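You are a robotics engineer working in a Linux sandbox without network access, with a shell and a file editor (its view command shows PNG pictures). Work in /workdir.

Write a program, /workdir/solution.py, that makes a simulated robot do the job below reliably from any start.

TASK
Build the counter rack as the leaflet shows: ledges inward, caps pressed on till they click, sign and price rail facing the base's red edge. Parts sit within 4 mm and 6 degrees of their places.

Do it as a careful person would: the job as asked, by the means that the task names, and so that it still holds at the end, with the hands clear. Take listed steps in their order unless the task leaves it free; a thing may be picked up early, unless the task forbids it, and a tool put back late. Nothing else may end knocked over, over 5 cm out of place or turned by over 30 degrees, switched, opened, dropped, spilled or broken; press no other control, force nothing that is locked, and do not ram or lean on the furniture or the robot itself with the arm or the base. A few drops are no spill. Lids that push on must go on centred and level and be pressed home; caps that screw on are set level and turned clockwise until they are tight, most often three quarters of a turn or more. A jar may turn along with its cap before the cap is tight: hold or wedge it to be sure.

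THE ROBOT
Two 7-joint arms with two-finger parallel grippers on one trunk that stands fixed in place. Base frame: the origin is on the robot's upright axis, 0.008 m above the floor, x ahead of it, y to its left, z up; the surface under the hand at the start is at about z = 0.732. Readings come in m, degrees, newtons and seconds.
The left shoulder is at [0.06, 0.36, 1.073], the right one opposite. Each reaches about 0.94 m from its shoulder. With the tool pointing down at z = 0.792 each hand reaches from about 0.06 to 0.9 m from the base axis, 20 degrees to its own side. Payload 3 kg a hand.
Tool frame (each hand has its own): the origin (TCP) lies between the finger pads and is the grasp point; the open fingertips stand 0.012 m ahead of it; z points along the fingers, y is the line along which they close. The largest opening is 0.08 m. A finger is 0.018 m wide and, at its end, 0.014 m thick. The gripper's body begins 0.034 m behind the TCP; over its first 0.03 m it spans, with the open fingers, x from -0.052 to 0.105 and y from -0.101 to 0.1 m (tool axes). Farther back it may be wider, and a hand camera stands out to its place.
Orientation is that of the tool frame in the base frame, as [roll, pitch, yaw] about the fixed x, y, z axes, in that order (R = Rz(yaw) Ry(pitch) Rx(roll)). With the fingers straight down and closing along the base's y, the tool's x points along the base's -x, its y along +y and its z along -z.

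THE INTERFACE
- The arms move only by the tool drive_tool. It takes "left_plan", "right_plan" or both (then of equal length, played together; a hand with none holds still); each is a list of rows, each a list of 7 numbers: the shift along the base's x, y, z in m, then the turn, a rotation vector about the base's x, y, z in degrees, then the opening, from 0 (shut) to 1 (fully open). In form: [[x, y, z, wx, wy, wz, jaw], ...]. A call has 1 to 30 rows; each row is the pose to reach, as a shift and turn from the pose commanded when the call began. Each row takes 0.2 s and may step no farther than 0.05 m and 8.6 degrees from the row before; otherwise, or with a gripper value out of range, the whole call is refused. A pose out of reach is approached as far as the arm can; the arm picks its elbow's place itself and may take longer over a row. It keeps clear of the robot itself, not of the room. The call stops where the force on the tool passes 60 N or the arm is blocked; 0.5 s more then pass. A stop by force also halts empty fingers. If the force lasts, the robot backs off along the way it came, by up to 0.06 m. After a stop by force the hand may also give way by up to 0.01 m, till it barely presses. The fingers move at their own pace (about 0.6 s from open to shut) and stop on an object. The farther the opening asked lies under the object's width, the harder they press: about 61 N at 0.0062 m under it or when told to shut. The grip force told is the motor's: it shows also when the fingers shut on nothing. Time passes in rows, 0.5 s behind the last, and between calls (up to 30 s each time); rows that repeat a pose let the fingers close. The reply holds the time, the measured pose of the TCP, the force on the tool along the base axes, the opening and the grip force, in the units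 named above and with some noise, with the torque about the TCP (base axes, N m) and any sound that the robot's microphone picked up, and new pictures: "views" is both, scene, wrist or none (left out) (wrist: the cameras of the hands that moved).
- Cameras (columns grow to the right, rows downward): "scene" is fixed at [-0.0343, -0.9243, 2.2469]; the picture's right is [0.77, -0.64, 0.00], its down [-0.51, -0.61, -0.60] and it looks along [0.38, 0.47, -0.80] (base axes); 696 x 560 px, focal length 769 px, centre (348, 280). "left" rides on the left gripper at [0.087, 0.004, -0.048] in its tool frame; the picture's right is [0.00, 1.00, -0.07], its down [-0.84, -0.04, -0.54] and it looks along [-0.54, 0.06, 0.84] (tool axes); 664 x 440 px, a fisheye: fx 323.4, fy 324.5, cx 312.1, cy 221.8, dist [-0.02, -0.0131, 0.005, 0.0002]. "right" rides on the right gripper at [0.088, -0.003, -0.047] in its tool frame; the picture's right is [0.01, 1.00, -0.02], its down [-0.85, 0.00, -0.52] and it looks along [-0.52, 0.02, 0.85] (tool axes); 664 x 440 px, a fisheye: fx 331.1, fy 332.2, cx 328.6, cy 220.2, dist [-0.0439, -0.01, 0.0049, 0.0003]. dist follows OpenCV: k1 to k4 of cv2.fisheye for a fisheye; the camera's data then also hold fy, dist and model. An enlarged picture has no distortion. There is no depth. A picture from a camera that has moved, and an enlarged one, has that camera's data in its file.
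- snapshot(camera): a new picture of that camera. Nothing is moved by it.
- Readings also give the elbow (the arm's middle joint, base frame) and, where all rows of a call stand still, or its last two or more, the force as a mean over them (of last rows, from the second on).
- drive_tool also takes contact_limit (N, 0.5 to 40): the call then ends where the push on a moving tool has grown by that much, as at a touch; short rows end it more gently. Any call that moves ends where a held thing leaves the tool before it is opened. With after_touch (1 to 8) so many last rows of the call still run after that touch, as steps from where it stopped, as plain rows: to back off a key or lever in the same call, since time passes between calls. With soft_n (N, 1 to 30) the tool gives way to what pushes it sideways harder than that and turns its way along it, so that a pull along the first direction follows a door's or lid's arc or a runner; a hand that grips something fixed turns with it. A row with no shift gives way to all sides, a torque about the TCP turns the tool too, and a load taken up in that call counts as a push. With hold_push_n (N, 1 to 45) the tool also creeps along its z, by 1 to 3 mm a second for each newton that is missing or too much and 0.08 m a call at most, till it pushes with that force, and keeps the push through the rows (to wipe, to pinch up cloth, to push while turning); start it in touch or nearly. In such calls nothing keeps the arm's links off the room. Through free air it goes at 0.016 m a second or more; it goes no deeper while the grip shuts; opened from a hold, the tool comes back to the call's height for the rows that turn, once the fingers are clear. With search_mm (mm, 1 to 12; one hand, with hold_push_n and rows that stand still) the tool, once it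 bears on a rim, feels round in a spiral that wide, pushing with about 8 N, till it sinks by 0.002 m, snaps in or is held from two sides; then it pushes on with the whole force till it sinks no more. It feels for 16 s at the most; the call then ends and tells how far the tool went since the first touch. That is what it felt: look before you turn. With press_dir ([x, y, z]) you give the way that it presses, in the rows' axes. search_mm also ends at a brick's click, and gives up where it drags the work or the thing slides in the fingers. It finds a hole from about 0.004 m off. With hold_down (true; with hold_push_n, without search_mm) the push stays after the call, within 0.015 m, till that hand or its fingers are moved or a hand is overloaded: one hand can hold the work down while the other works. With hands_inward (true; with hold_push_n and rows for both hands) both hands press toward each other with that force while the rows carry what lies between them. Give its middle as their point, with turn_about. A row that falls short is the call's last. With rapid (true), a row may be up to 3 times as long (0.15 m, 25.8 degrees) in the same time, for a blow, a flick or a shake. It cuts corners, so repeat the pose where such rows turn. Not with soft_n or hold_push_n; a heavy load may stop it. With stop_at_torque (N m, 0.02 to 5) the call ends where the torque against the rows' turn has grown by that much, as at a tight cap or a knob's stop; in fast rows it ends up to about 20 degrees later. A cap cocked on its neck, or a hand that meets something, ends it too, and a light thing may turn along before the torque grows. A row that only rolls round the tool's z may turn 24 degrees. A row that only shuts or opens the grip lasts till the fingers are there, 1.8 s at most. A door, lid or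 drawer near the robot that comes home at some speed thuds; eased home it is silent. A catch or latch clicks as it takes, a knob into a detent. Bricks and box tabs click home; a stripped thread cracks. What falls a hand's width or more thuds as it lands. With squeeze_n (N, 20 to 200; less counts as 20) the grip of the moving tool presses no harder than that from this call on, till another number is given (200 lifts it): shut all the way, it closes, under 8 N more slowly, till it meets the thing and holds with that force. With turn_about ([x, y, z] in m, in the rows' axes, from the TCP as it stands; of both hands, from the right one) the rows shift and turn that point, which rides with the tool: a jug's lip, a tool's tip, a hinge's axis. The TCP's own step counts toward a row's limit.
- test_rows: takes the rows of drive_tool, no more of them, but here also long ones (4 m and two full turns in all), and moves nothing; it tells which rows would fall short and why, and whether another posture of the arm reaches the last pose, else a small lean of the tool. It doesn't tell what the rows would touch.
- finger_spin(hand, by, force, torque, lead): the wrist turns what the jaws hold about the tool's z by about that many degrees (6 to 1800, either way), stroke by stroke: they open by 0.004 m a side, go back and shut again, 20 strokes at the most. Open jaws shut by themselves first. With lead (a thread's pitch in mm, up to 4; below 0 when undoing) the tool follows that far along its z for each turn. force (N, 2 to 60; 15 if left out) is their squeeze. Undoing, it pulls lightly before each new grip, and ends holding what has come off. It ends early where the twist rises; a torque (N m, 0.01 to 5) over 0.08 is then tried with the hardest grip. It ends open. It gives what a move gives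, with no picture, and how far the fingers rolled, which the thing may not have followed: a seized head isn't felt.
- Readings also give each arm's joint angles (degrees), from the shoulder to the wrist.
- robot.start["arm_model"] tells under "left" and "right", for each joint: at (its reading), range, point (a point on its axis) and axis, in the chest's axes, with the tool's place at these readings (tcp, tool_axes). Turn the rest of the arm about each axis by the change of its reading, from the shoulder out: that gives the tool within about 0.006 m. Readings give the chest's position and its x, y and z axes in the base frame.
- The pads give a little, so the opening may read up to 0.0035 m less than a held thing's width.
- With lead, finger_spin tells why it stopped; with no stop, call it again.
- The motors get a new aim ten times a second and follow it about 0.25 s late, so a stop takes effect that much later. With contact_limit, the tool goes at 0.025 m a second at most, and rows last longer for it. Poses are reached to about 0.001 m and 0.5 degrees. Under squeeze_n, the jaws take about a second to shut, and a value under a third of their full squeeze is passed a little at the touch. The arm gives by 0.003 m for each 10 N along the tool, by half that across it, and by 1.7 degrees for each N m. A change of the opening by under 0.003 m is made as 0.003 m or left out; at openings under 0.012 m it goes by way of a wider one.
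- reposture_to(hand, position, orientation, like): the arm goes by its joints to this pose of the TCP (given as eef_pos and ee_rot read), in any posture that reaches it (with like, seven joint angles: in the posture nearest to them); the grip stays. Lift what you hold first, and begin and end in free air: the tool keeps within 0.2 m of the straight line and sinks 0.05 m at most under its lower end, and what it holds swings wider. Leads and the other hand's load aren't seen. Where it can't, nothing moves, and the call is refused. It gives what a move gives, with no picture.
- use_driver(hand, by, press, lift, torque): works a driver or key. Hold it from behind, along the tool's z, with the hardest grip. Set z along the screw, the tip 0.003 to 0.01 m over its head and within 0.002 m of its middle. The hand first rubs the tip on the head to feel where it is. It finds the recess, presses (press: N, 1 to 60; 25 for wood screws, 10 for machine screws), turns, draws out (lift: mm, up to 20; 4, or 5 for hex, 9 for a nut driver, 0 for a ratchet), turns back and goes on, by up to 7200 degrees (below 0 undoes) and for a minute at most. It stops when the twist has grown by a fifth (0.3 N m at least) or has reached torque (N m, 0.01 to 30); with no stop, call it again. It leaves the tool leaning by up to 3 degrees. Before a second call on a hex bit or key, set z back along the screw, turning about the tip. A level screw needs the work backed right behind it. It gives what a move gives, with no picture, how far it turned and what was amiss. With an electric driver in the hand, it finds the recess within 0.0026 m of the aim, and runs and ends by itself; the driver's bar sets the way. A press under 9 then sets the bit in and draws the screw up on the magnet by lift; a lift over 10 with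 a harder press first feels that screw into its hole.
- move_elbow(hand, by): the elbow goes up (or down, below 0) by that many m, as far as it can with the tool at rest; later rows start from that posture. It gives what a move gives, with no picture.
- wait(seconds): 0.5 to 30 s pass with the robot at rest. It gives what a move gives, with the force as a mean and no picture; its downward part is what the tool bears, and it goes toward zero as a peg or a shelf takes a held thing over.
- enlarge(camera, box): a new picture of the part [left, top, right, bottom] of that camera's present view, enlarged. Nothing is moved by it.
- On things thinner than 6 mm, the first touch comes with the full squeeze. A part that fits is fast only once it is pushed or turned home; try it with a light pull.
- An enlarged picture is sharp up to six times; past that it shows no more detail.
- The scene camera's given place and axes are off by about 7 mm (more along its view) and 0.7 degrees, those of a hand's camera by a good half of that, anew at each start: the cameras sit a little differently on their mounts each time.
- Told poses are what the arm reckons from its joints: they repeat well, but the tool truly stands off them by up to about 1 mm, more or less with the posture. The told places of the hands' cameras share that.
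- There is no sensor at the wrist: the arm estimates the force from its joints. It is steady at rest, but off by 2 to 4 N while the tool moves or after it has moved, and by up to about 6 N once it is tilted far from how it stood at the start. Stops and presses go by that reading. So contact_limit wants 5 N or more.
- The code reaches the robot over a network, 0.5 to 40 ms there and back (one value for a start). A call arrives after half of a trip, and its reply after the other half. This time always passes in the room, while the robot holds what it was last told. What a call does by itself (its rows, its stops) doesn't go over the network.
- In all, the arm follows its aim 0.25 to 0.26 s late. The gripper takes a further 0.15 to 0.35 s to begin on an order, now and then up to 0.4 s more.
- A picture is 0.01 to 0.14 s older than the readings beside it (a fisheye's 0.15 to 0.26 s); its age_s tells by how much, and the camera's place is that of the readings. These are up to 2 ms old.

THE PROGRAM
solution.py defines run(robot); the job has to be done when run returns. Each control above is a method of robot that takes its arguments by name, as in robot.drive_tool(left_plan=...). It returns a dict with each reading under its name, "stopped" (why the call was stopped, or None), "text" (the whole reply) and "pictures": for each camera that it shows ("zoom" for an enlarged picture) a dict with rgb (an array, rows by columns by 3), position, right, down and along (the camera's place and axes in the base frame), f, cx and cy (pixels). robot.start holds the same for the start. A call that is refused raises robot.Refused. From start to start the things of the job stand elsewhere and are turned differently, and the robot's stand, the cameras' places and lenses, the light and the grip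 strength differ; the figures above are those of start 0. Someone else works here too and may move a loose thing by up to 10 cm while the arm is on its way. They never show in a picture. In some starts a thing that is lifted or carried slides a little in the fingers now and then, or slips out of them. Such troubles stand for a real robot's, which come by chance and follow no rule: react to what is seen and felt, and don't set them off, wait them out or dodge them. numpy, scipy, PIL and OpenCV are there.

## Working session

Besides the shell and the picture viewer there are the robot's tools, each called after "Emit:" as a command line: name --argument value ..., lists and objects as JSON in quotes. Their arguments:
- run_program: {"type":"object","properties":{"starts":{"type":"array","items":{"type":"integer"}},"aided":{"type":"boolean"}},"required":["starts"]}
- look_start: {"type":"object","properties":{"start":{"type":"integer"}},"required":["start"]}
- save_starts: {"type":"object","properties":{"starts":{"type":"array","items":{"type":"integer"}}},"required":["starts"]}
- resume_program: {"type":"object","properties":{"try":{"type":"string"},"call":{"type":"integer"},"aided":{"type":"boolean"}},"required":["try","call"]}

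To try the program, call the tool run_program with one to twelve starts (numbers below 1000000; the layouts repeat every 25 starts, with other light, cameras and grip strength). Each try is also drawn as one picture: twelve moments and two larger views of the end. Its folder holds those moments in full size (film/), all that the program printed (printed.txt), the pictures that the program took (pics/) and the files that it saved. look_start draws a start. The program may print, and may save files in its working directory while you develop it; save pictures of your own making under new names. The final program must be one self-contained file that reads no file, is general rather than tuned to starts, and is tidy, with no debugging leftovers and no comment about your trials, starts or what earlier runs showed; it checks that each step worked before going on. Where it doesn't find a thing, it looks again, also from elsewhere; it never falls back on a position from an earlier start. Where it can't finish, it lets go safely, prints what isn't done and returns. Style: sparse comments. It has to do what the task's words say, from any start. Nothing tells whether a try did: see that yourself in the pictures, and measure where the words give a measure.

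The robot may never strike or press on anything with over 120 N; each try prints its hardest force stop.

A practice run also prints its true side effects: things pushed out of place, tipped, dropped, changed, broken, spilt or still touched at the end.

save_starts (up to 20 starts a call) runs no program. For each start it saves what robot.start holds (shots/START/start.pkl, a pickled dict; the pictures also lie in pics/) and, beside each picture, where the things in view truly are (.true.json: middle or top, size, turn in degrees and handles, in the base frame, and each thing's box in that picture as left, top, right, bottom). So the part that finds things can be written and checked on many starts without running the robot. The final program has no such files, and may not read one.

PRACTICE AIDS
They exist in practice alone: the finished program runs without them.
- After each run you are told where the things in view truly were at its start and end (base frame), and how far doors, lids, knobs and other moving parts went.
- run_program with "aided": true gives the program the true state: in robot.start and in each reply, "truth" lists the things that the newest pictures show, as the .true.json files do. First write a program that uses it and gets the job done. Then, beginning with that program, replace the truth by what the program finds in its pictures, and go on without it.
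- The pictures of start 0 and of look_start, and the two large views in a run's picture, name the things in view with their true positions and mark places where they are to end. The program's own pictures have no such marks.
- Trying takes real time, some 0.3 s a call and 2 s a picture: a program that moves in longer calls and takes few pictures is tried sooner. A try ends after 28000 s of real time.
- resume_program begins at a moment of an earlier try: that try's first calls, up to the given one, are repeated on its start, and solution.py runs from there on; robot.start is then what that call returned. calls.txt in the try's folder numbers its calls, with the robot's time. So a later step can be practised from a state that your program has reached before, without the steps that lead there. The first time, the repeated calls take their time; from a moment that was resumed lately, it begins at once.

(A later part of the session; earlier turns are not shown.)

View /workdir/pics/m1.png

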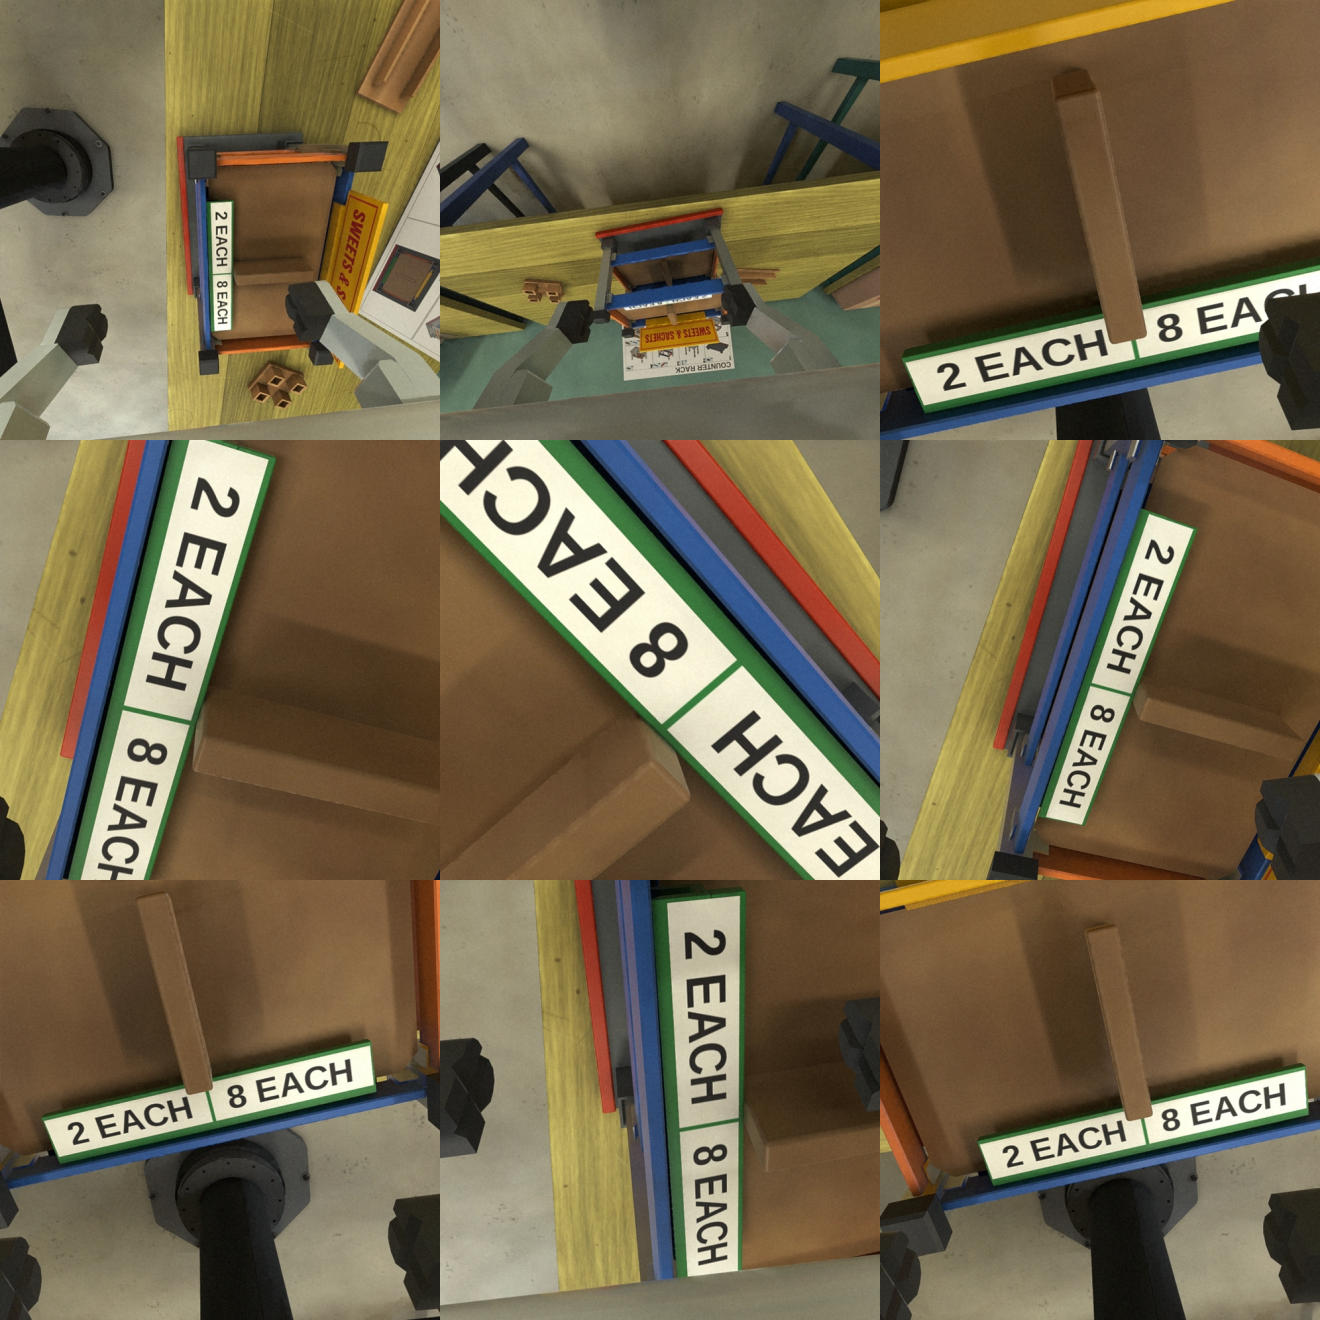

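```bash
cd /workdir && cat src/a_core.py
```

```text
"""Builds the counter rack: posts, two tiers of beams and boards, caps, price rail and sign."""
import contextlib
import functools
import itertools
import re
from collections import defaultdict, namedtuple

import cv2
import numpy as np
from numpy.linalg import inv
from scipy import ndimage
from scipy.optimize import linear_sum_assignment
from scipy.sparse.csgraph import dijkstra
from scipy.spatial import ConvexHull, KDTree
from scipy.spatial.transform import Rotation

MM = 1e-3
HANDS = ("left", "right")
EX, EY, EZ = np.eye(3)


class Trouble(Exception):
    """A step did not work."""


# ---------------------------------------------------------------- poses

def pose(rot=None, at=(0, 0, 0)):
    T = np.eye(4)
    if rot is not None:
        T[:3, :3] = rot
    T[:3, 3] = at
    return T


def shift(x=0.0, y=0.0, z=0.0):
    return pose(at=(x, y, z))


def turn(axis, degrees):
    return pose(Rotation.from_rotvec(np.asarray(axis) * np.radians(degrees)).as_matrix())


def twist(v):
    """Pose from a shift (m) and a rotation vector (rad)."""
    return pose(cv2.Rodrigues(np.array(v[3:6], float))[0], v[:3])


def apply(T, points):
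    return np.asarray(points) @ T[:3, :3].T + T[:3, 3]


def rotvec(R):
    return Rotation.from_matrix(R).as_rotvec()


def apart(A, B):
    """Distance (m) and angle (degrees) between two poses."""
    cos = (np.trace(A[:3, :3].T @ B[:3, :3]) - 1) / 2
    return np.linalg.norm(A[:3, 3] - B[:3, 3]), np.degrees(np.arccos(np.clip(cos, -1, 1)))


def yaw_of(T):
    return np.degrees(np.arctan2(T[1, 0], T[0, 0]))


def tilt_of(T):
    return np.degrees(np.arccos(np.clip(T[2, 2], -1, 1)))


def upright(x, y, z, yaw):
    return shift(x, y, z) @ turn(EZ, yaw)


def raised(T, by):
    return shift(z=by) @ T


def wrap(angle, period=360):
    return (angle + period / 2) % period - period / 2


def first(items):
    return items[0]


def unit(v):
    return v / np.maximum(np.linalg.norm(v, axis=-1, keepdims=True), 1e-12)


# ---------------------------------------------------------------- cameras

def sample(image, uv):
    """Bilinear lookup of any array of pixel positions."""
    flat = np.asarray(uv, np.float32).reshape(-1, 2)
    n = len(flat)
    flat = np.concatenate([flat, np.zeros((1024 - n % 1024, 2), np.float32)]).reshape(-1, 1024, 2)
    out = cv2.remap(image, flat, None, cv2.INTER_LINEAR, borderMode=cv2.BORDER_REPLICATE)
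    return out.reshape((-1,) + image.shape[2:])[:n].reshape(uv.shape[:-1] + image.shape[2:])


class View:
    """A picture with its camera, and the state of the hand that carried the camera."""

    def __init__(self, picture, hand=None, tool=None, width=0.08, screws=np.zeros((7, 6))):
        self.rgb = np.ascontiguousarray(picture["rgb"])
        axes = np.stack([picture[k] for k in ("right", "down", "along")], axis=1)
        u, _, vt = np.linalg.svd(axes)
        self.told = pose(u @ vt, picture["position"])
        self.f = np.array([picture["f"], picture.get("fy", picture["f"])])
        self.c = np.array([picture["cx"], picture["cy"]]) - 0.25
        self.dist = picture["dist"] if picture.get("model") == "fisheye" else None
        self.size = np.array(self.rgb.shape[1::-1])
        self.hand, self.tool, self.width, self.screws = hand, tool, width, screws
        self.cache, self.blockers = {}, []
        self.correct(np.eye(4))

    def correct(self, mount, offsets=np.zeros(7)):
        self.pose = twist(offsets @ self.screws) @ self.told @ mount
        self.eye = self.pose[:3, 3]

    def project(self, points):
        p = (np.asarray(points) - self.eye) @ self.pose[:3, :3]
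        if self.dist is None:
            return p[..., :2] / np.maximum(p[..., 2:], 1e-4) * self.f + self.c
        r = np.maximum(np.linalg.norm(p[..., :2], axis=-1, keepdims=True), 1e-9)
        return p[..., :2] / r * self._bend(np.arctan2(r, p[..., 2:])) * self.f + self.c

    def _bend(self, angle):
        return angle * np.polyval([*self.dist[::-1], 1], np.minimum(angle, 1.5) ** 2)

    def rays(self, uv):
        q = (np.asarray(uv, float) - self.c) / self.f
        if self.dist is not None:
            r = np.maximum(np.linalg.norm(q, axis=-1, keepdims=True), 1e-9)
            angles = np.linspace(0, 1.4, 1400)
            q = q / r * np.tan(np.interp(r, self._bend(angles), angles))
        return unit(np.concatenate([q, np.ones_like(q[..., :1])], axis=-1)) @ self.pose[:3, :3].T

    def on_level(self, uv, z):
        d = self.rays(uv)
        return self.eye + d * (z - self.eye[2]) / np.minimum(d[..., 2:], -1e-3)

    def inside(self, uv, margin=3):
        ok = np.all((uv > margin) & (uv < self.size - 1 - margin), axis=-1)
        if self.dist is not None:
            ok &= np.linalg.norm((uv - self.c) / self.f, axis=-1) < 0.95
        return ok


class Chart:
    """A grid that is level in its frame, x along its rows and y along its columns, to lay pictures out on."""

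    def __init__(self, low, high, step, frame=np.eye(4)):
        self.low, self.step, self.frame = np.array(low[:2], float), step, frame
        self.shape = tuple(np.ceil((np.array(high[:2]) - self.low) / step).astype(int))
        self.xy = self.place(np.stack(np.indices(self.shape)[::-1], axis=-1))

    def place(self, uv):
        return self.low + np.asarray(uv)[..., ::-1] * self.step

    def pixel(self, xy):
        return ((np.asarray(xy)[..., :2] - self.low) / self.step)[..., ::-1]

    def draw(self, view, z, image=None):
        """The picture as if all it shows lay at height z, and where it is valid."""
        lens = np.array([[view.f[0], 0, view.c[0]], [0, view.f[1], view.c[1]], [0, 0, 1]])
        T = inv(view.pose) @ self.frame @ shift(*self.low, z)
        H = lens @ (T[:3, [1, 0, 3]] * (self.step, self.step, 1))

        def warp(image, H):
            return cv2.warpPerspective(image, H, self.shape[::-1], flags=cv2.INTER_LINEAR | cv2.WARP_INVERSE_MAP)

        valid = warp(clear_part(view), np.diag([0.25, 0.25, 1]) @ H) == 255
        valid &= np.arange(self.shape[0])[:, None] * H[2, 1] + H[2, 2] > -np.arange(self.shape[1]) * H[2, 0]
        return warp(view.rgb if image is None else image, H), valid


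def behind_hand(view, points):
    """Which points the camera's own gripper hides."""
    if view.tool is None:
        return np.zeros(points.shape[:-1], bool)
    to_tool = inv(view.tool)
    eye = apply(to_tool, view.eye)
    d = (apply(to_tool, points) - eye).astype(np.float32)
    d[np.abs(d) < 1e-7] = 1e-7
    w = view.width / 2
    boxes = [((-0.03, -0.105, -0.1), (0.023, 0.105, -0.033))]
    for side in (-1, 1):
        boxes.append(((-0.0105, side * (w - 0.0015), -0.012), (0.0105, side * (w + 0.017), 0.0135)))
        boxes.append(((-0.013, side * (w + 0.004), -0.04), (0.013, side * (w + 0.03), -0.004)))
    hidden = np.zeros(points.shape[:-1], bool)
    for a, b in boxes:
        ta, tb = np.float32(a - eye) / d, np.float32(b - eye) / d
        enter, leave = np.minimum(ta, tb).max(-1), np.maximum(ta, tb).min(-1)
        hidden |= (enter < leave) & (enter < 1) & (leave > 0)
    return hidden


def clear_part(view):
    """Where the gripper leaves the picture free, at a quarter of its size."""
    if "clear" not in view.cache:
        uv = 4 * np.stack(np.indices(view.size[::-1] // 4)[::-1], axis=-1)
        clear = view.inside(uv, 0) & ~behind_hand(view, view.eye + view.rays(uv))
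        view.cache["clear"] = clear.astype(np.uint8) * 255
    return view.cache["clear"]


def log_colour(rgb):
    """Redness, blueness and brightness, each as a logarithm."""
    r, g, b = np.moveaxis(np.log(np.asarray(rgb, np.float32) + 12), -1, 0)
    return np.stack([r - g, b - g, (r + g + b) / 3], axis=-1)


def wood_colour(colours):
    warm = colours[(colours[..., 0] - colours[..., 1] > 0.28) & (colours[..., 0] > 0.02)]
    return np.median(warm if len(warm) > 100 else colours.reshape(-1, 3), axis=0)
```

```bash
cd /workdir && cat src/b_fit.py
```

```text
# ---------------------------------------------------------------- shapes

def box(x, y, z, bevel=0.0):
    """Corners of a box; a single number is a half size about zero."""
    spans = np.array([(-k, k) if np.isscalar(k) else k for k in (x, y, z)], float)
    signs = np.array(list(itertools.product((-1, 1), repeat=3)))
    corners = spans.mean(1) + signs * np.abs(spans[:, 1] - spans[:, 0]) / 2
    if not bevel:
        return corners
    return np.concatenate([corners - signs * bevel * (1 - axis) for axis in np.eye(3)])


def prism(outline, span, axis):
    """Corners of an outline drawn out along an axis."""
    return np.concatenate([np.insert(np.array(outline, float), axis, k, axis=1) for k in span])


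def drum(radius, span, axis):
    return prism([radius * turn(EZ, angle)[:2, 0] for angle in range(15, 360, 30)], span, axis)


def skin(corners):
    """Points spread over a convex piece's surface."""
    spacing = np.clip(np.median(np.ptp(corners, axis=0)) / 12, 3.5 * MM, 10 * MM)
    points = []
    for triangle in corners[ConvexHull(corners).simplices]:
        n = int(min(np.linalg.norm(np.ptp(triangle, axis=0)) / spacing * 2, 150)) + 1
        i, j = np.triu_indices(n + 1)
        points.append(np.stack([i, j - i, n - j], axis=1) @ triangle / n)
    points = np.concatenate(points)
    middle, size = corners.mean(0), np.ptp(corners, axis=0)
    points = points[np.argsort(-(((points - middle) / size) ** 4).sum(1))]
    return points[np.unique(np.floor((points - middle) / spacing), axis=0, return_index=True)[1]]


class Kind:
    """Convex pieces, given in mm. The first piece has the tint and is the one searched for."""

    def __init__(self, name, pieces, tint=None, turns=(0,), print_at=None):
        self.name, self.pieces, self.tint, self.print_at = name, [piece * MM for piece in pieces], tint, print_at
        self.symmetries = [turn(EZ, angle) for angle in turns]
        self.corners, self.middle = np.concatenate(self.pieces), self.pieces[0].mean(0)
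        ends, sides, widths, planes, masses, offset = [], [], [], [], [], 0
        for piece in self.pieces:
            hull = ConvexHull(piece)
            planes.append(np.unique(hull.equations.round(7) + 0.0, axis=0))
            masses.append(hull.volume)
            for a, neighbours in enumerate(hull.neighbors):
                for k, b in enumerate(neighbours):
                    normals = hull.equations[[a, b], :3]
                    if a < b and normals[0] @ normals[1] < 0.999:
                        pair = np.delete(hull.simplices[a], k)
                        rest = piece - piece[pair[0]]
                        away = np.linalg.norm(np.cross(rest, unit(rest[pair[1]])), axis=1)
                        widths.append([away[np.abs(rest @ n) < 1e-6].max() for n in normals])
                        ends.append(offset + pair)
                        sides.append(normals)
            offset += len(piece)
        self.planes = np.concatenate(planes).astype(np.float32)
        self.starts = np.cumsum([0] + [len(p) for p in planes[:-1]])
        self.low, self.high = self.corners.min(0), self.corners.max(0)
        self.centre = np.average([piece.mean(0) for piece in self.pieces], 0, masses)
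        self.length = np.eye(3)[np.argmax(np.ptp(self.pieces[0], axis=0))]
        self.radius = np.linalg.norm(self.corners - self.centre, axis=1).max()
        self.skin = np.concatenate([skin(piece) for piece in self.pieces])
        middles, (a, b) = self.corners[np.array(ends)].mean(1), np.swapaxes(sides, 0, 1) * 0.1 * MM
        rooted = self.gaps(middles + a + b) < 0
        real = rooted | (np.minimum(self.gaps(middles + a - b), self.gaps(middles - a + b)) > 0)
        self.ends, self.sides, self.widths, self.rooted = (np.array(k)[real] for k in (ends, sides, widths, rooted))

    def gaps(self, points):
        """At least how far each point is outside the shape."""
        heights = self.planes[:, :3] @ np.float32(points).T + self.planes[:, 3:]
        return np.min([part.max(0) for part in np.split(heights, self.starts[1:])], axis=0)

    def resting_poses(self):
        """The ways it can lie on a level top, its middle over the origin and its length along x."""
        planes = np.unique(ConvexHull(self.corners).equations.round(6) + 0.0, axis=0)
        normals, depths = planes[:, :3], -planes[:, :3] @ self.centre - planes[:, 3]
        length, poses = self.length, []
        for k in np.argsort(normals[:, 2]):
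            y = unit(np.cross(-normals[k], length if abs(normals[k] @ length) < 0.7 else np.roll(length, 1)))
            T = pose(np.array([np.cross(y, -normals[k]), y, -normals[k]]))
            tipped = normals[k] + 0.14 * np.vstack([T[:2, :3], -T[:2, :3]])
            if not poses or np.all(np.argmax(tipped @ normals.T / depths, axis=1) == k):
                poses.append(shift(*-apply(T, self.middle)[:2], -apply(T, self.corners)[:, 2].min()) @ T)
        return poses

    def hides(self, eye, points, grow=0.0):
        """Which of the points the shape hides from the eye."""
        d = (points - eye).astype(np.float32)
        result = np.zeros(len(d), bool)
        d[d == 0] = 1e-9
        a, b = (self.low - abs(grow) - eye) / d, (self.high + abs(grow) - eye) / d
        near = np.minimum(a, b).max(1) < np.maximum(a, b).min(1)
        if near.any():
            slope = d[near] @ self.planes[:, :3].T
            slope[slope == 0] = 1e-12
            t = np.float32(grow - self.planes[:, :3] @ eye - self.planes[:, 3]) / slope
            enter = np.maximum.reduceat(np.where(slope < 0, t, 0), self.starts, axis=1)
            leave = np.minimum.reduceat(np.where(slope > 0, t, np.inf), self.starts, axis=1)
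            result[near] = (enter < np.minimum(leave, 1)).any(1)
        return result


def base_pieces():
    wall = np.array([(half, side * half, z) for side in (-1, 1)
                     for half, z in ((13.3, 12), (13.3, 42), (11.2, 42), (9.25, 39.5), (9.25, 12))])
    return [box((-96, -86.5), 140, (0, 14.3), 1.2), box(95, 140, (0, 12), 1.5),
            *(apply(upright(70 * i, 115 * j, 0, yaw), wall) for i, j in CORNERS for yaw in QUARTERS)]


def post_pieces():
    pockets = []
    for z in TIERS:
        pockets.append(box((8, 19), 5.3, (z - 3, z)))
        for side in (-1, 1):
            outline = ((5.3, 0), (5.3, 14.5), (4.7, 14.5), (2.8, 11), (2.8, 0))
            pockets.append(prism([(side * y, z + up) for y, up in outline], (8, 19), 0))
    shaft = np.concatenate([box(9, 9, (0, 172.5)), box(7.7, 7.7, (1, 173.8))])
    return [shaft, *pockets, *(apply(turn(EZ, 90), piece) for piece in pockets)]


def beam_pieces(half):
    return [box(half, 2.5, (0, 24), 0.75), box(half - 16, (1.5, 13.5), (0, 2.8))]


def channel_pieces(half):
    return [box(half, 5.8, (13, 16)), box(half, (2.8, 5.8), (0, 13)), box(half, (-5.8, -2.8), (0, 13))]


def hand_pieces(camera):
    """The gripper without its fingers, in the tool's frame, with its camera on a rod."""
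    cube = apply(pose(camera[:3, :3], camera[:3, 3] / MM), box(12, 13, (-27, -1)))
    rod = np.concatenate([box(2.2, 6, 2.2) + end for end in ((28, 0, -95), cube.mean(0))])
    return [np.concatenate([box(20, 101, (-35, -34)), box(29, 101, (-106, -95))]), box((-52, -20), 30, (-85, -45.5)),
            cube, rod, drum(47, (-300, -106), 2), box((0, 62), (-62, 0), (-150, -112), 8)]


CORNERS = ((-1, -1), (1, -1), (1, 1), (-1, 1))
QUARTERS = (0, 90, 180, 270)
TIERS = (48, 138)
BASE = Kind("base", base_pieces(), "red")
POST = Kind("post", post_pieces(), "pale")
LONG = Kind("long beam", beam_pieces(105), "blue")
SHORT = Kind("short beam", beam_pieces(60), "orange")
BOARD = Kind("board", [prism([(i * x, j * y) for i, j in CORNERS for x, y in ((108.5, 54.5), (99.5, 63.5))], (0, 5), 2),
                       box(6, 40, (1, 35), 1)], "brown", (0, 180))
CAP = Kind("cap", [np.concatenate([box(11.6, 11.6, (0, 14.3)), box(9.9, 9.9, (1, 16))])], "black", QUARTERS)
RAIL = Kind("price rail", [box(80, (-5.8, -0.8), (16, 26)), *channel_pieces(80), box(78.5, (-6.2, -5.5), (4.2, 23.4))],
            "green", print_at=14)
RAIL.middle = RAIL.centre
SIGN = Kind("sign", [box(85, 2, (16, 66)), *channel_pieces(70)], "yellow", print_at=41)
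LEAFLET = Kind("leaflet", [box((-8, 0), 214, (0, 320))])
POST_STAND = Kind("post stand", [box(52, 52, (0, 12))])
POST_CUP = Kind("post stand", [box(14, 14, (-1, 22))])
SIGN_STAND = Kind("sign stand", [box(106, 26, (-18, -10)), box(89, 2.5, (-10, 13))])
# The right arm's last links about their common joint, grown for the elbow's sway; the left arm mirrors them.
WRIST = Kind("wrist", [np.concatenate([drum(60, (-66, 54), 1), box((0, 88), 48, (-85, 50))])])
FOREARM = Kind("forearm", [np.concatenate([drum(66, (-66, 136), 1), drum(68, (260, 380), 2),
                                           box(40, (0, 122), (0, 150))])])
FINGER = Kind("finger", [prism([(0, 12), (14, 12), (15, -2), (0, -2)], (-9, 9), 0),
                         prism([(0, -2), (15, -2), (25, -20), (25, -36), (0, -36)], (-10.5, 10.5), 0)])


class Thing:
    def __init__(self, kind, at, scale=1.0):
        self.kind, self.pose, self.scale = kind, at, scale
        self.lost, self.home, self.taken_from = False, at, at

    def world(self, points):
        return apply(self.pose, np.asarray(points) * self.scale)

    def local(self, points):
        return apply(inv(self.pose), points) / self.scale

    def hides(self, eye, points, grow=0.0):
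        return self.kind.hides(self.local(eye), self.local(points), grow)

    def moved(self, at):
        return Thing(self.kind, at, self.scale)

    def turned(self, axis, degrees):
        """The thing turned about one of its own axes through its middle."""
        middle = pose(at=self.kind.middle * self.scale)
        return self.moved(self.pose @ middle @ turn(axis, degrees) @ inv(middle))

    def frame(self, x=0.0, y=0.0, z=0.0, yaw=0.0):
        """A pose on the thing, given in the mm of its kind."""
        return self.pose @ upright(*np.array([x, y, z]) * MM * self.scale, yaw)

    @property
    def in_stand(self):
        offset = np.abs(self.pose - self.home)[:3, 3]
        return self.kind in (POST, RAIL, SIGN) and tilt_of(self.pose) < 8 and np.all(offset < (0.06, 0.06, 6 * MM))

    @property
    def centre(self):
        return self.world(self.kind.centre)

    @property
    def middle(self):
        return self.world(self.kind.middle)

    @property
    def radius(self):
        return self.kind.radius * self.scale

    @property
    def corners(self):
        return self.world(self.kind.corners)


# ---------------------------------------------------------------- fitting shapes to pictures

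def in_sight(view, points, others=(), grow=0.3 * MM):
    seen = view.inside(view.project(points), 6)
    seen[seen] = ~behind_hand(view, points[seen])
    rays = unit(points - view.eye)
    for other in [*others, *view.blockers]:
        toward = other.centre - view.eye
        close = seen & ((rays @ toward) ** 2 > toward @ toward - (other.radius + 2 * grow) ** 2)
        if close.any():
            seen[close] = ~other.hides(view.eye, points[close], grow)
    return seen


class Marks:
    """Points on those edges of a thing that a view should show."""

    def __init__(self, view, thing, others=(), spacing=7, narrowest=0):
        self.view, kind = view, thing.kind
        eye = thing.local(view.eye)
        a, b = kind.corners[kind.ends.T]
        facing = np.einsum("nkj,nj->nk", kind.sides, unit(eye - (a + b) / 2))
        reach = np.maximum(np.minimum(*(np.linalg.norm(k - eye, axis=1) for k in (a, b))), 0.05)
        pixels = np.linalg.norm(np.cross(b - a, unit(eye - (a + b) / 2)), axis=1) / reach * view.f[0]
        crease = (kind.widths * facing).min(1) / reach * view.f[0] > narrowest
        count = np.where(crease | (facing.prod(1) < 0), np.round(pixels / spacing), 0).astype(int)
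        edge = np.repeat(np.arange(len(a)), count)
        part = (np.arange(len(edge)) - np.repeat(np.cumsum(count) - count, count) + 0.5) / count[edge]
        local = a[edge] + (b - a)[edge] * part[:, None]
        points = thing.world(local)
        keep = in_sight(view, points, [other for other in others if other is not thing])
        keep[keep] = ~thing.hides(view.eye, points[keep], -0.05 * MM)
        self.edge, self.local, points = edge[keep], local[keep], points[keep]
        self.uv = view.project(points)
        self.along = unit(view.project(thing.world(self.local + unit(b - a)[self.edge] * 1e-4)) - self.uv)
        self.across = self.along[:, ::-1] * (1, -1)
        self.depth = np.linalg.norm(points - view.eye, axis=1)
        self.step = ((facing.min(1) < 0) & ~kind.rooted)[self.edge]

    def search(self, reach):
        """Finds up to three likely places of each edge in the picture, with their worth."""
        steps = np.arange(-2 * reach - 2, 2 * reach + 3) / 2
        line = self.uv[:, None] + self.across[:, None] * steps[:, None]
        colours = sum(sample(toned(self.view), line + k * self.along[:, None]) / 400 for k in (-2.1, -0.7, 0.7, 2.1))
        slope = np.linalg.norm(colours[:, 2:] - colours[:, :-2], axis=2)
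        before, here, after = slope[:, :-2], slope[:, 1:-1], slope[:, 2:]
        worth = np.where((here > before) & (here >= after), np.maximum(here - 1.5, 0) / (here + 8), 0)
        worth[~self.step] *= 0.5
        fine = (after - before) / np.maximum(2 * (2 * here - before - after), 1e-6)
        offsets = (np.arange(here.shape[1]) + np.clip(fine, -1, 1)) / 2 - reach
        best = np.argsort(-worth * (1 - 0.3 * np.abs(offsets) / reach), axis=1)[:, :3]
        self.worth, self.offsets = (np.take_along_axis(k, best, axis=1) for k in (worth, offsets))
        return self

    def shifts(self, points):
        return ((self.view.project(points) - self.uv) * self.across).sum(1)


def toned(view):
    """The picture with even grain in darks and lights, in hundredths."""
    if "toned" not in view.cache:
        view.cache["toned"] = np.uint16(cv2.GaussianBlur(2200 * np.sqrt(view.rgb.astype(np.float32) + 10), (0, 0), 0.7))
    return view.cache["toned"]


def settle(marks, shifts, x, spread, widths):
    """Robust Gauss-Newton steps toward the found edges; widths are in pixels, from coarse to fine."""
    worth, offsets = (np.concatenate([getattr(m, k) for m in marks]) for k in ("worth", "offsets"))
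    start, base = x.copy(), shifts(x)
    slopes = np.stack([(shifts(x + 1e-5 * d) - base) / 1e-5 for d in np.eye(len(x))], axis=1)
    for width in widths:
        miss = offsets - (base + slopes @ (x - start))[:, None]
        pull = worth ** 2 * np.exp(-0.5 * (miss / width[:, None]) ** 2)
        weight = pull / (pull.sum(1, keepdims=True) + 0.004) * worth / (2.5 * width[:, None]) ** 2
        stiffness = slopes.T @ (slopes * weight.sum(1, keepdims=True)) + np.diag(spread ** -2.0)
        x = x + np.linalg.solve(stiffness, slopes.T @ (weight * miss).sum(1) - x / spread ** 2)
    return x


def fit(views, things, arrange, spread, others=(), slack=4 * MM):
    """Tunes the numbers that `arrange` turns into the things' poses, until their edges match the views."""
    spread = np.array(spread, float)
    x = np.zeros(len(spread))
    scene = list(dict.fromkeys([*things, *others]))
    for stage in [slack * 0.5 ** k for k in range(6) if slack * 0.5 ** k > 1.2 * MM] + [0.8 * MM, 0.4 * MM]:
        arrange(x)
        pairs = [(t, Marks(v, t, scene, narrowest=4 * (stage < MM))) for v in views for t in things]
        pairs = [(t, m) for t, m in pairs if len(m.uv)]
        if not pairs:
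            break
        sizes = [np.maximum(stage * m.view.f[0] / m.depth, 1.6) for _, m in pairs]
        marks = [m.search(int(min(np.median(size) + 2, 60))) for (_, m), size in zip(pairs, sizes)]

        def shifts(x):
            arrange(x)
            return np.concatenate([m.shifts(t.world(m.local)) for t, m in pairs])

        x = settle(marks, shifts, x, spread, [np.concatenate(sizes) * k for k in np.geomspace(0.7, 0.25, 8)])
    arrange(x)


def edges_found(views, things, others=(), within=0.5 * MM):
    """How much of the things' edges the views bear out, and how much they should."""
    total = count = 0
    for view, thing in itertools.product(views, things):
        m = Marks(view, thing, others)
        if m.step.any():
            size = np.maximum(within * view.f[0] / m.depth, 1.0)
            m.search(int(np.median(size) + 2))
            found = (np.minimum(m.worth / 0.25, 1) * np.exp(-0.5 * (m.offsets / size[:, None]) ** 4)).max(1)
            weight = m.step / np.bincount(m.edge)[m.edge] ** 0.6
            total, count = total + found @ weight, count + weight.sum()
    return total, count


def support(views, things, others=()):
    """How well the views bear out the things' edges (0 to 1)."""
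    total, count = edges_found(views, things, others)
    return total / (count + 0.5)


LEVEL = (10, 10, 0, 0, 0, 10)


def fit_together(views, things, freedom, others, slack, about):
    """Fits things as one body and returns its motion; freedom is the likely mm and degrees on the axes of `about`."""
    spread = np.array(freedom) * ([MM] * 3 + [np.radians(1)] * 3)
    free = np.flatnonzero(spread)
    poses = [thing.pose for thing in things]

    def arrange(x):
        motion = about @ twist(x @ np.eye(6)[free]) @ inv(about)
        for thing, T in zip(things, poses):
            thing.pose = motion @ T

    fit(views, things, arrange, spread[free], others, slack)
    return things[0].pose @ inv(poses[0])


def fit_pose(views, thing, freedom=LEVEL, others=(), slack=4 * MM, about=None):
    fit_together(views, [thing], freedom, others, slack, pose(at=thing.centre) if about is None else about)
```

```bash
cd /workdir && cat src/c_fine.py; sed -n 1,60p src/c_find.py; cat dev/restore.py
```

```text
# ---------------------------------------------------------------- calibration

def wooden(view, image):
    """Where a laid-out picture has the colour of the bench."""
    wood = wood_colour(log_colour(view.rgb[::6, ::6]))
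    colour = log_colour(cv2.GaussianBlur(image, (0, 0), 1.5))
    return np.all(np.abs(colour - wood) < (0.18, 0.18 + 0.3 * abs(wood[1]), 0.8), axis=-1)


def grain(chart, view, z, things):
    """The bench's grain at even contrast, and where it shows."""
    image, valid = chart.draw(view, z)
    valid = np.uint8(valid & wooden(view, image))
    for thing in things:
        rays = thing.corners - view.eye
        shadow = view.eye + rays * (z - view.eye[2]) / np.minimum(rays[:, 2:], -0.02)
        cv2.fillConvexPoly(valid, cv2.convexHull(np.int32(chart.pixel(shadow))), 0)
    valid = np.float32(cv2.erode(valid, np.ones((11, 11), np.uint8)))

    def blur(a, sigma):
        return cv2.GaussianBlur(a * valid, (0, 0), sigma) / (cv2.GaussianBlur(valid, (0, 0), sigma) + 1e-4)

    grey = np.log(np.float32(image) @ np.float32([0.3, 0.5, 0.2]) + 10)
    fine = blur(grey, 1.0) - blur(grey, 4)
    return np.int8(np.clip(25 * valid * fine / np.sqrt(blur(fine ** 2, 7) + 1e-5), -127, 127).round()), valid > 0


def match_grain(chart, a, b, reach, half=20):
    """Patches of one laid-out picture found in another: both places and a weight matrix."""
    image_a, image_b = np.float32(a[0]), np.float32(b[0])
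    both = cv2.blur(np.float32(a[1] & b[1]), (2 * half + 1,) * 2)
    r = half + reach
    found = []
    for v, u in itertools.product(*(range(r, n - r, 3 * half // 2) for n in chart.shape)):
        if both[v, u] < 0.7:
            continue
        patch = image_a[v - half:v + half + 1, u - half:u + half + 1]
        score = cv2.matchTemplate(image_b[v - r:v + r + 1, u - r:u + r + 1], patch, cv2.TM_CCOEFF_NORMED)
        _, best, _, (i, j) = cv2.minMaxLoc(score)
        if best < 0.65 or not (0 < i < 2 * reach and 0 < j < 2 * reach):
            continue
        s = score[j - 1:j + 2, i - 1:i + 2].astype(float)
        cross = (s[2, 2] + s[0, 0] - s[0, 2] - s[2, 0]) / 4
        curve = -np.array([[s[1, 0] + s[1, 2] - 2 * best, cross], [cross, s[0, 1] + s[2, 1] - 2 * best]])
        values, axes = np.linalg.eigh(curve)
        if values[0] < 0.002:
            continue
        fine = np.linalg.solve(curve, [(s[1, 2] - s[1, 0]) / 2, (s[2, 1] - s[0, 1]) / 2])
        weight = (axes * np.minimum(values / 0.15, 1) ** 0.6).T[:, ::-1]
        found.append((chart.place([(u, v), fine + (u + i - reach, v + j - reach)]), weight))
    return found


class Calibration:
    """Camera mounts, joint offsets and bench height that make the bench's grain agree between views."""

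    PRIOR = np.tile([4 * MM] * 3 + [np.radians(0.4)] * 3 + [np.radians(0.035)] * 7, len(HANDS))

    def __init__(self, level):
        self.values = np.append(0 * self.PRIOR, level)

    @property
    def level(self):
        return self.values[-1]

    def errors(self, hand):
        own = self.values[:-1].reshape(len(HANDS), -1)[HANDS.index(hand)]
        return twist(own[:6]), own[6:]

    def improve(self, views, chart, reach, spread, things=()):
        laid = [grain(chart, view, self.level, things) for view in views]
        found = [(pair, *match) for pair in itertools.combinations(range(len(views)), 2)
                 for match in match_grain(chart, laid[pair[0]], laid[pair[1]], reach)]
        if len(found) < 10 * len(views):
            raise Trouble("the bench shows too little grain to check the cameras by")
        seen_by, places, weights = (np.array(k) for k in zip(*found))
        cameras = np.array([view.pose for view in views])[seen_by]
        rays = np.insert(places, 2, self.level, 2) - cameras[..., :3, 3]
        rays = np.einsum("nkji,nkj->nki", cameras[..., :3, :3], rays)
        known = len(self.values)
        prior = np.concatenate([self.PRIOR, [1], np.tile([0.15 * MM] * 3 + [4e-4] * 3, len(views))])
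        x = np.append(self.values, np.zeros(6 * len(views)))
        for width in spread * np.array([20, 10, 6, 3, 2, 1.5, 1, 1, 1]):
            twists = np.zeros((len(views), len(x), 6))
            for k, view in enumerate(views):
                axes, row = view.pose[:3, :3].T, 13 * HANDS.index(view.hand)
                own = np.block([[axes, 0 * axes], [np.cross(view.eye, axes), axes]])
                twists[k, row:row + 13] = np.vstack([own, view.screws])
                twists[k, known + 6 * k:known + 6 * k + 6] = own
            twists[:, known - 1, 2] = -1
            cameras = np.array([view.pose for view in views])[seen_by]
            d, eyes = np.einsum("nkij,nkj->nki", cameras[..., :3, :3], rays), cameras[..., :3, 3]
            spots = eyes + d * (self.level - eyes[..., 2:]) / d[..., 2:]
            miss = np.einsum("nij,nj->ni", weights, spots[:, 0, :2] - spots[:, 1, :2])
            slopes = np.zeros((len(miss), 2, len(views), 6))
            for k, sign in enumerate((1, -1)):
                along = np.concatenate([weights, -weights @ (d[:, k, :2] / d[:, k, 2:])[..., None]], axis=2)
                slopes[np.arange(len(miss)), :, seen_by[:, k]] = sign * np.dstack(
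                    [along, np.cross(spots[:, k, None], along)])
            trust = np.repeat(1 / (width + (miss ** 2).sum(1) / (4 * width)), 2)
            slopes = trust[:, None] * slopes.reshape(len(trust), -1) @ np.concatenate(twists, axis=1).T
            x -= np.linalg.solve(slopes.T @ slopes + np.diag(prior ** -2),
                                 slopes.T @ (trust * miss.ravel()) + x / prior ** 2)
            self.values = x[:known]
            for view, own in zip(views, x[known:].reshape(-1, 6)):
                mount, offsets = self.errors(view.hand)
                view.correct(mount @ twist(own), offsets)


# ---------------------------------------------------------------- finding things

def ramp(value, none, full):
    return np.clip((value - none) / (full - none), 0, 1)


def tint_map(view, tint):
    """How well each pixel has the tint, from 0 to 255."""
    if tint not in view.cache:
        colour = log_colour(cv2.GaussianBlur(view.rgb, (0, 0), 0.7))
        red, blue, _ = np.moveaxis(colour, -1, 0)
        redder, bluer, lighter = np.moveaxis(colour - wood_colour(colour[::6, ::6]), -1, 0)
        neutral = ramp(np.abs(red), 0.35, 0.2) * ramp(np.abs(blue), 0.45, 0.28)
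        view.cache[tint] = np.uint8(255 * {
            "red": lambda: ramp(red, 0.45, 0.7) * ramp(redder, 0.25, 0.5),
            "orange": lambda: ramp(redder - 0.4 * bluer, 0.1, 0.27) * ramp(redder, -0.03, 0.1),
            "yellow": lambda: ramp(bluer, -0.12, -0.4) * ramp(redder, 0.4, 0.2),
            "green": lambda: ramp(red, 0, -0.3) * ramp(blue, 0.1, -0.1),
            "blue": lambda: ramp(blue - red, 0.15, 0.45) * ramp(blue, 0.05, 0.2),
            "black": lambda: neutral * ramp(lighter, -0.15, -0.45),
            "pale": lambda: neutral * ramp(lighter, -0.4, -0.05),
            "brown": lambda: ramp(red - blue, 0.2, 0.35) * ramp(red - blue, 1.9, 1.6),
        }[tint]())
        if tint in ("green", "yellow"):
            view.cache[tint] = cv2.dilate(view.cache[tint], np.ones((int(view.f[0] / 200) * 2 + 1,) * 2))
    return view.cache[tint]


def tint_field(chart, views, z, tint):
    """The share of the views that show the tint at each place of a level."""
    laid = [chart.draw(view, z, tint_map(view, tint)) for view in views]
    return sum(image * valid / 255 for image, valid in laid) / np.maximum(sum(valid * 1.0 for _, valid in laid), 1)


def edge_field(chart, views, z):
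    """Edges that the views agree on at a level, as complex numbers with twice their normal's angle."""
    total, count = 0, 0
    for view in views:
        sigma = 0.4 * chart.step * view.f[0] / max(view.eye[2] - z, 0.1)
        image, valid = chart.draw(view, z, cv2.GaussianBlur(toned(view) / np.float32(100), (0, 0), sigma))
        dx, dy = cv2.Sobel(image, -1, 0, 1), cv2.Sobel(image, -1, 1, 0)
        edges = ((dx + 1j * dy) ** 2).sum(-1)
        valid = ndimage.binary_erosion(valid)
        total, count = total + valid * edges / (np.abs(edges) + 90 ** 2), count + valid * 1.0
    return ndimage.gaussian_filter(total / np.maximum(count, min(len(views), 2)), 0.6)


def rectangles(chart, views, z, size, tint, count):
    """The likeliest places of a level rectangle with this tint, each with its score."""
    member, edges = tint_field(chart, views, z, tint), edge_field(chart, views, z)
    if min(size) > 0.04:
        member = member * ramp(ndimage.uniform_filter(np.abs(edges), 5), 0.2, 0.0)
    half = np.array(size) / 2
    spread = [np.linspace(-k, k, int(np.clip(k / (4 * MM), 1, 7)) * 2 + 1)[1::2] for k in half]
    core = np.array(list(itertools.product(spread[0], spread[1][::3])))
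    sides = [[(k, side * half[1]) for k in spread[0]] for side in (-1, 1)]
    sides += [[(side * half[0], k) for k in spread[1]] for side in (-1, 1)]
    weights = np.repeat(np.sqrt(half) * (-1, 1), 2) / (2 * np.sqrt(half).sum())

import pickle
ALLK=[BASE,POST,LONG,SHORT,BOARD,CAP,RAIL,SIGN,LEAFLET,POST_STAND,POST_CUP,SIGN_STAND]
def kind_of(n,k): return min([K for K in ALLK if K.name==n],key=lambda K:abs(len(K.skin)-k))
class Log:
    def __init__(s,run):
        if 'start' not in run: run=run.replace('_','_start')
        D=pickle.load(open(f'/workdir/runs/{run}/log.pkl','rb'));s.L=D['log'];s.truth=dict(D['truth']);s.start=D.get('start')
    def view(s,i):
        v=View.__new__(View);v.__dict__=dict(s.L[i]['view'],cache={});v.rgb=cv2.imdecode(v.rgb,1);return v
    def things(s,i): return [Thing(kind_of(n,k),T if np.isscalar(c) else T@turn(EY,10),np.max(c)) for n,T,c,k in s.L[i]['things']]
def seat_all(T,skip=None):
    R=Rack(next(t for t in T if t.kind is BASE))
    for seat in R.seats:
        try: P=seat.place()
        except AttributeError: break
        c=Thing(seat.kind,P,R.base.scale).centre
        seat.thing=next((t for t in T if t.kind is seat.kind and t is not skip and np.linalg.norm(t.centre-c)<.006),None)
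        seat.clicked=bool(seat.thing) and seat.kind is CAP
    return R
def restore(j,L,i,palette=True):
    from scipy.optimize import least_squares
    e=L.L[i];T=L.things(i);j.bench=Bench(*e['bench']);j.scale=T[0].scale
    for a in j.arms:
        a.crank,a.neck,a.sense=.088,.207,-a.side
        V=[x['view'] for x in L.L[22:] if x['view']['hand']==a.hand][:60]
        def res(x):
            D=[inv(v['pose'])@twist(x[6:]@v['screws'])@v['told']@twist(x[:6]) for v in V]
            return np.concatenate([np.append(d[:3,3],rotvec(d[:3,:3])) for d in D]+[x*1e-3])
        x=least_squares(res,np.zeros(13)).x;a.tune(twist(x[:6]),x[6:])
        if e['held'] is not None and e['view']['hand']==a.hand: a.held,a.grip,a.jaw=T[e['held']],e['grip'],0.0
    j.rack=seat_all(T,None if e['held'] is None else T[e['held']]);j.stock=T
    for n,P,Q in e['lost']:
        t=Thing(kind_of(n,0),P,j.scale);t.lost,t.taken_from=True,Q;T.append(t)
    for t in T:
        if t.kind in (SIGN,RAIL,POST): t.home=min([u.pose for u in L.things(23) if u.kind is t.kind],key=lambda P:apart(P,t.pose)[0])
    j.sited=len(j.rack.things)>1 or apart(j.rack.base.pose,L.things(21)[0].pose)[0]>.03
    if j.sited:
        j.planned=finished_rack(j.rack.base.moved(j.rack.base.pose)).things[:-2];j.reserved=[j.planned[0].world(box(0.11,0.17,0.0))]
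    j.palette=Palette([L.view(k) for k in range(20)],L.things(22),j.bench) if palette else True
    return j
```

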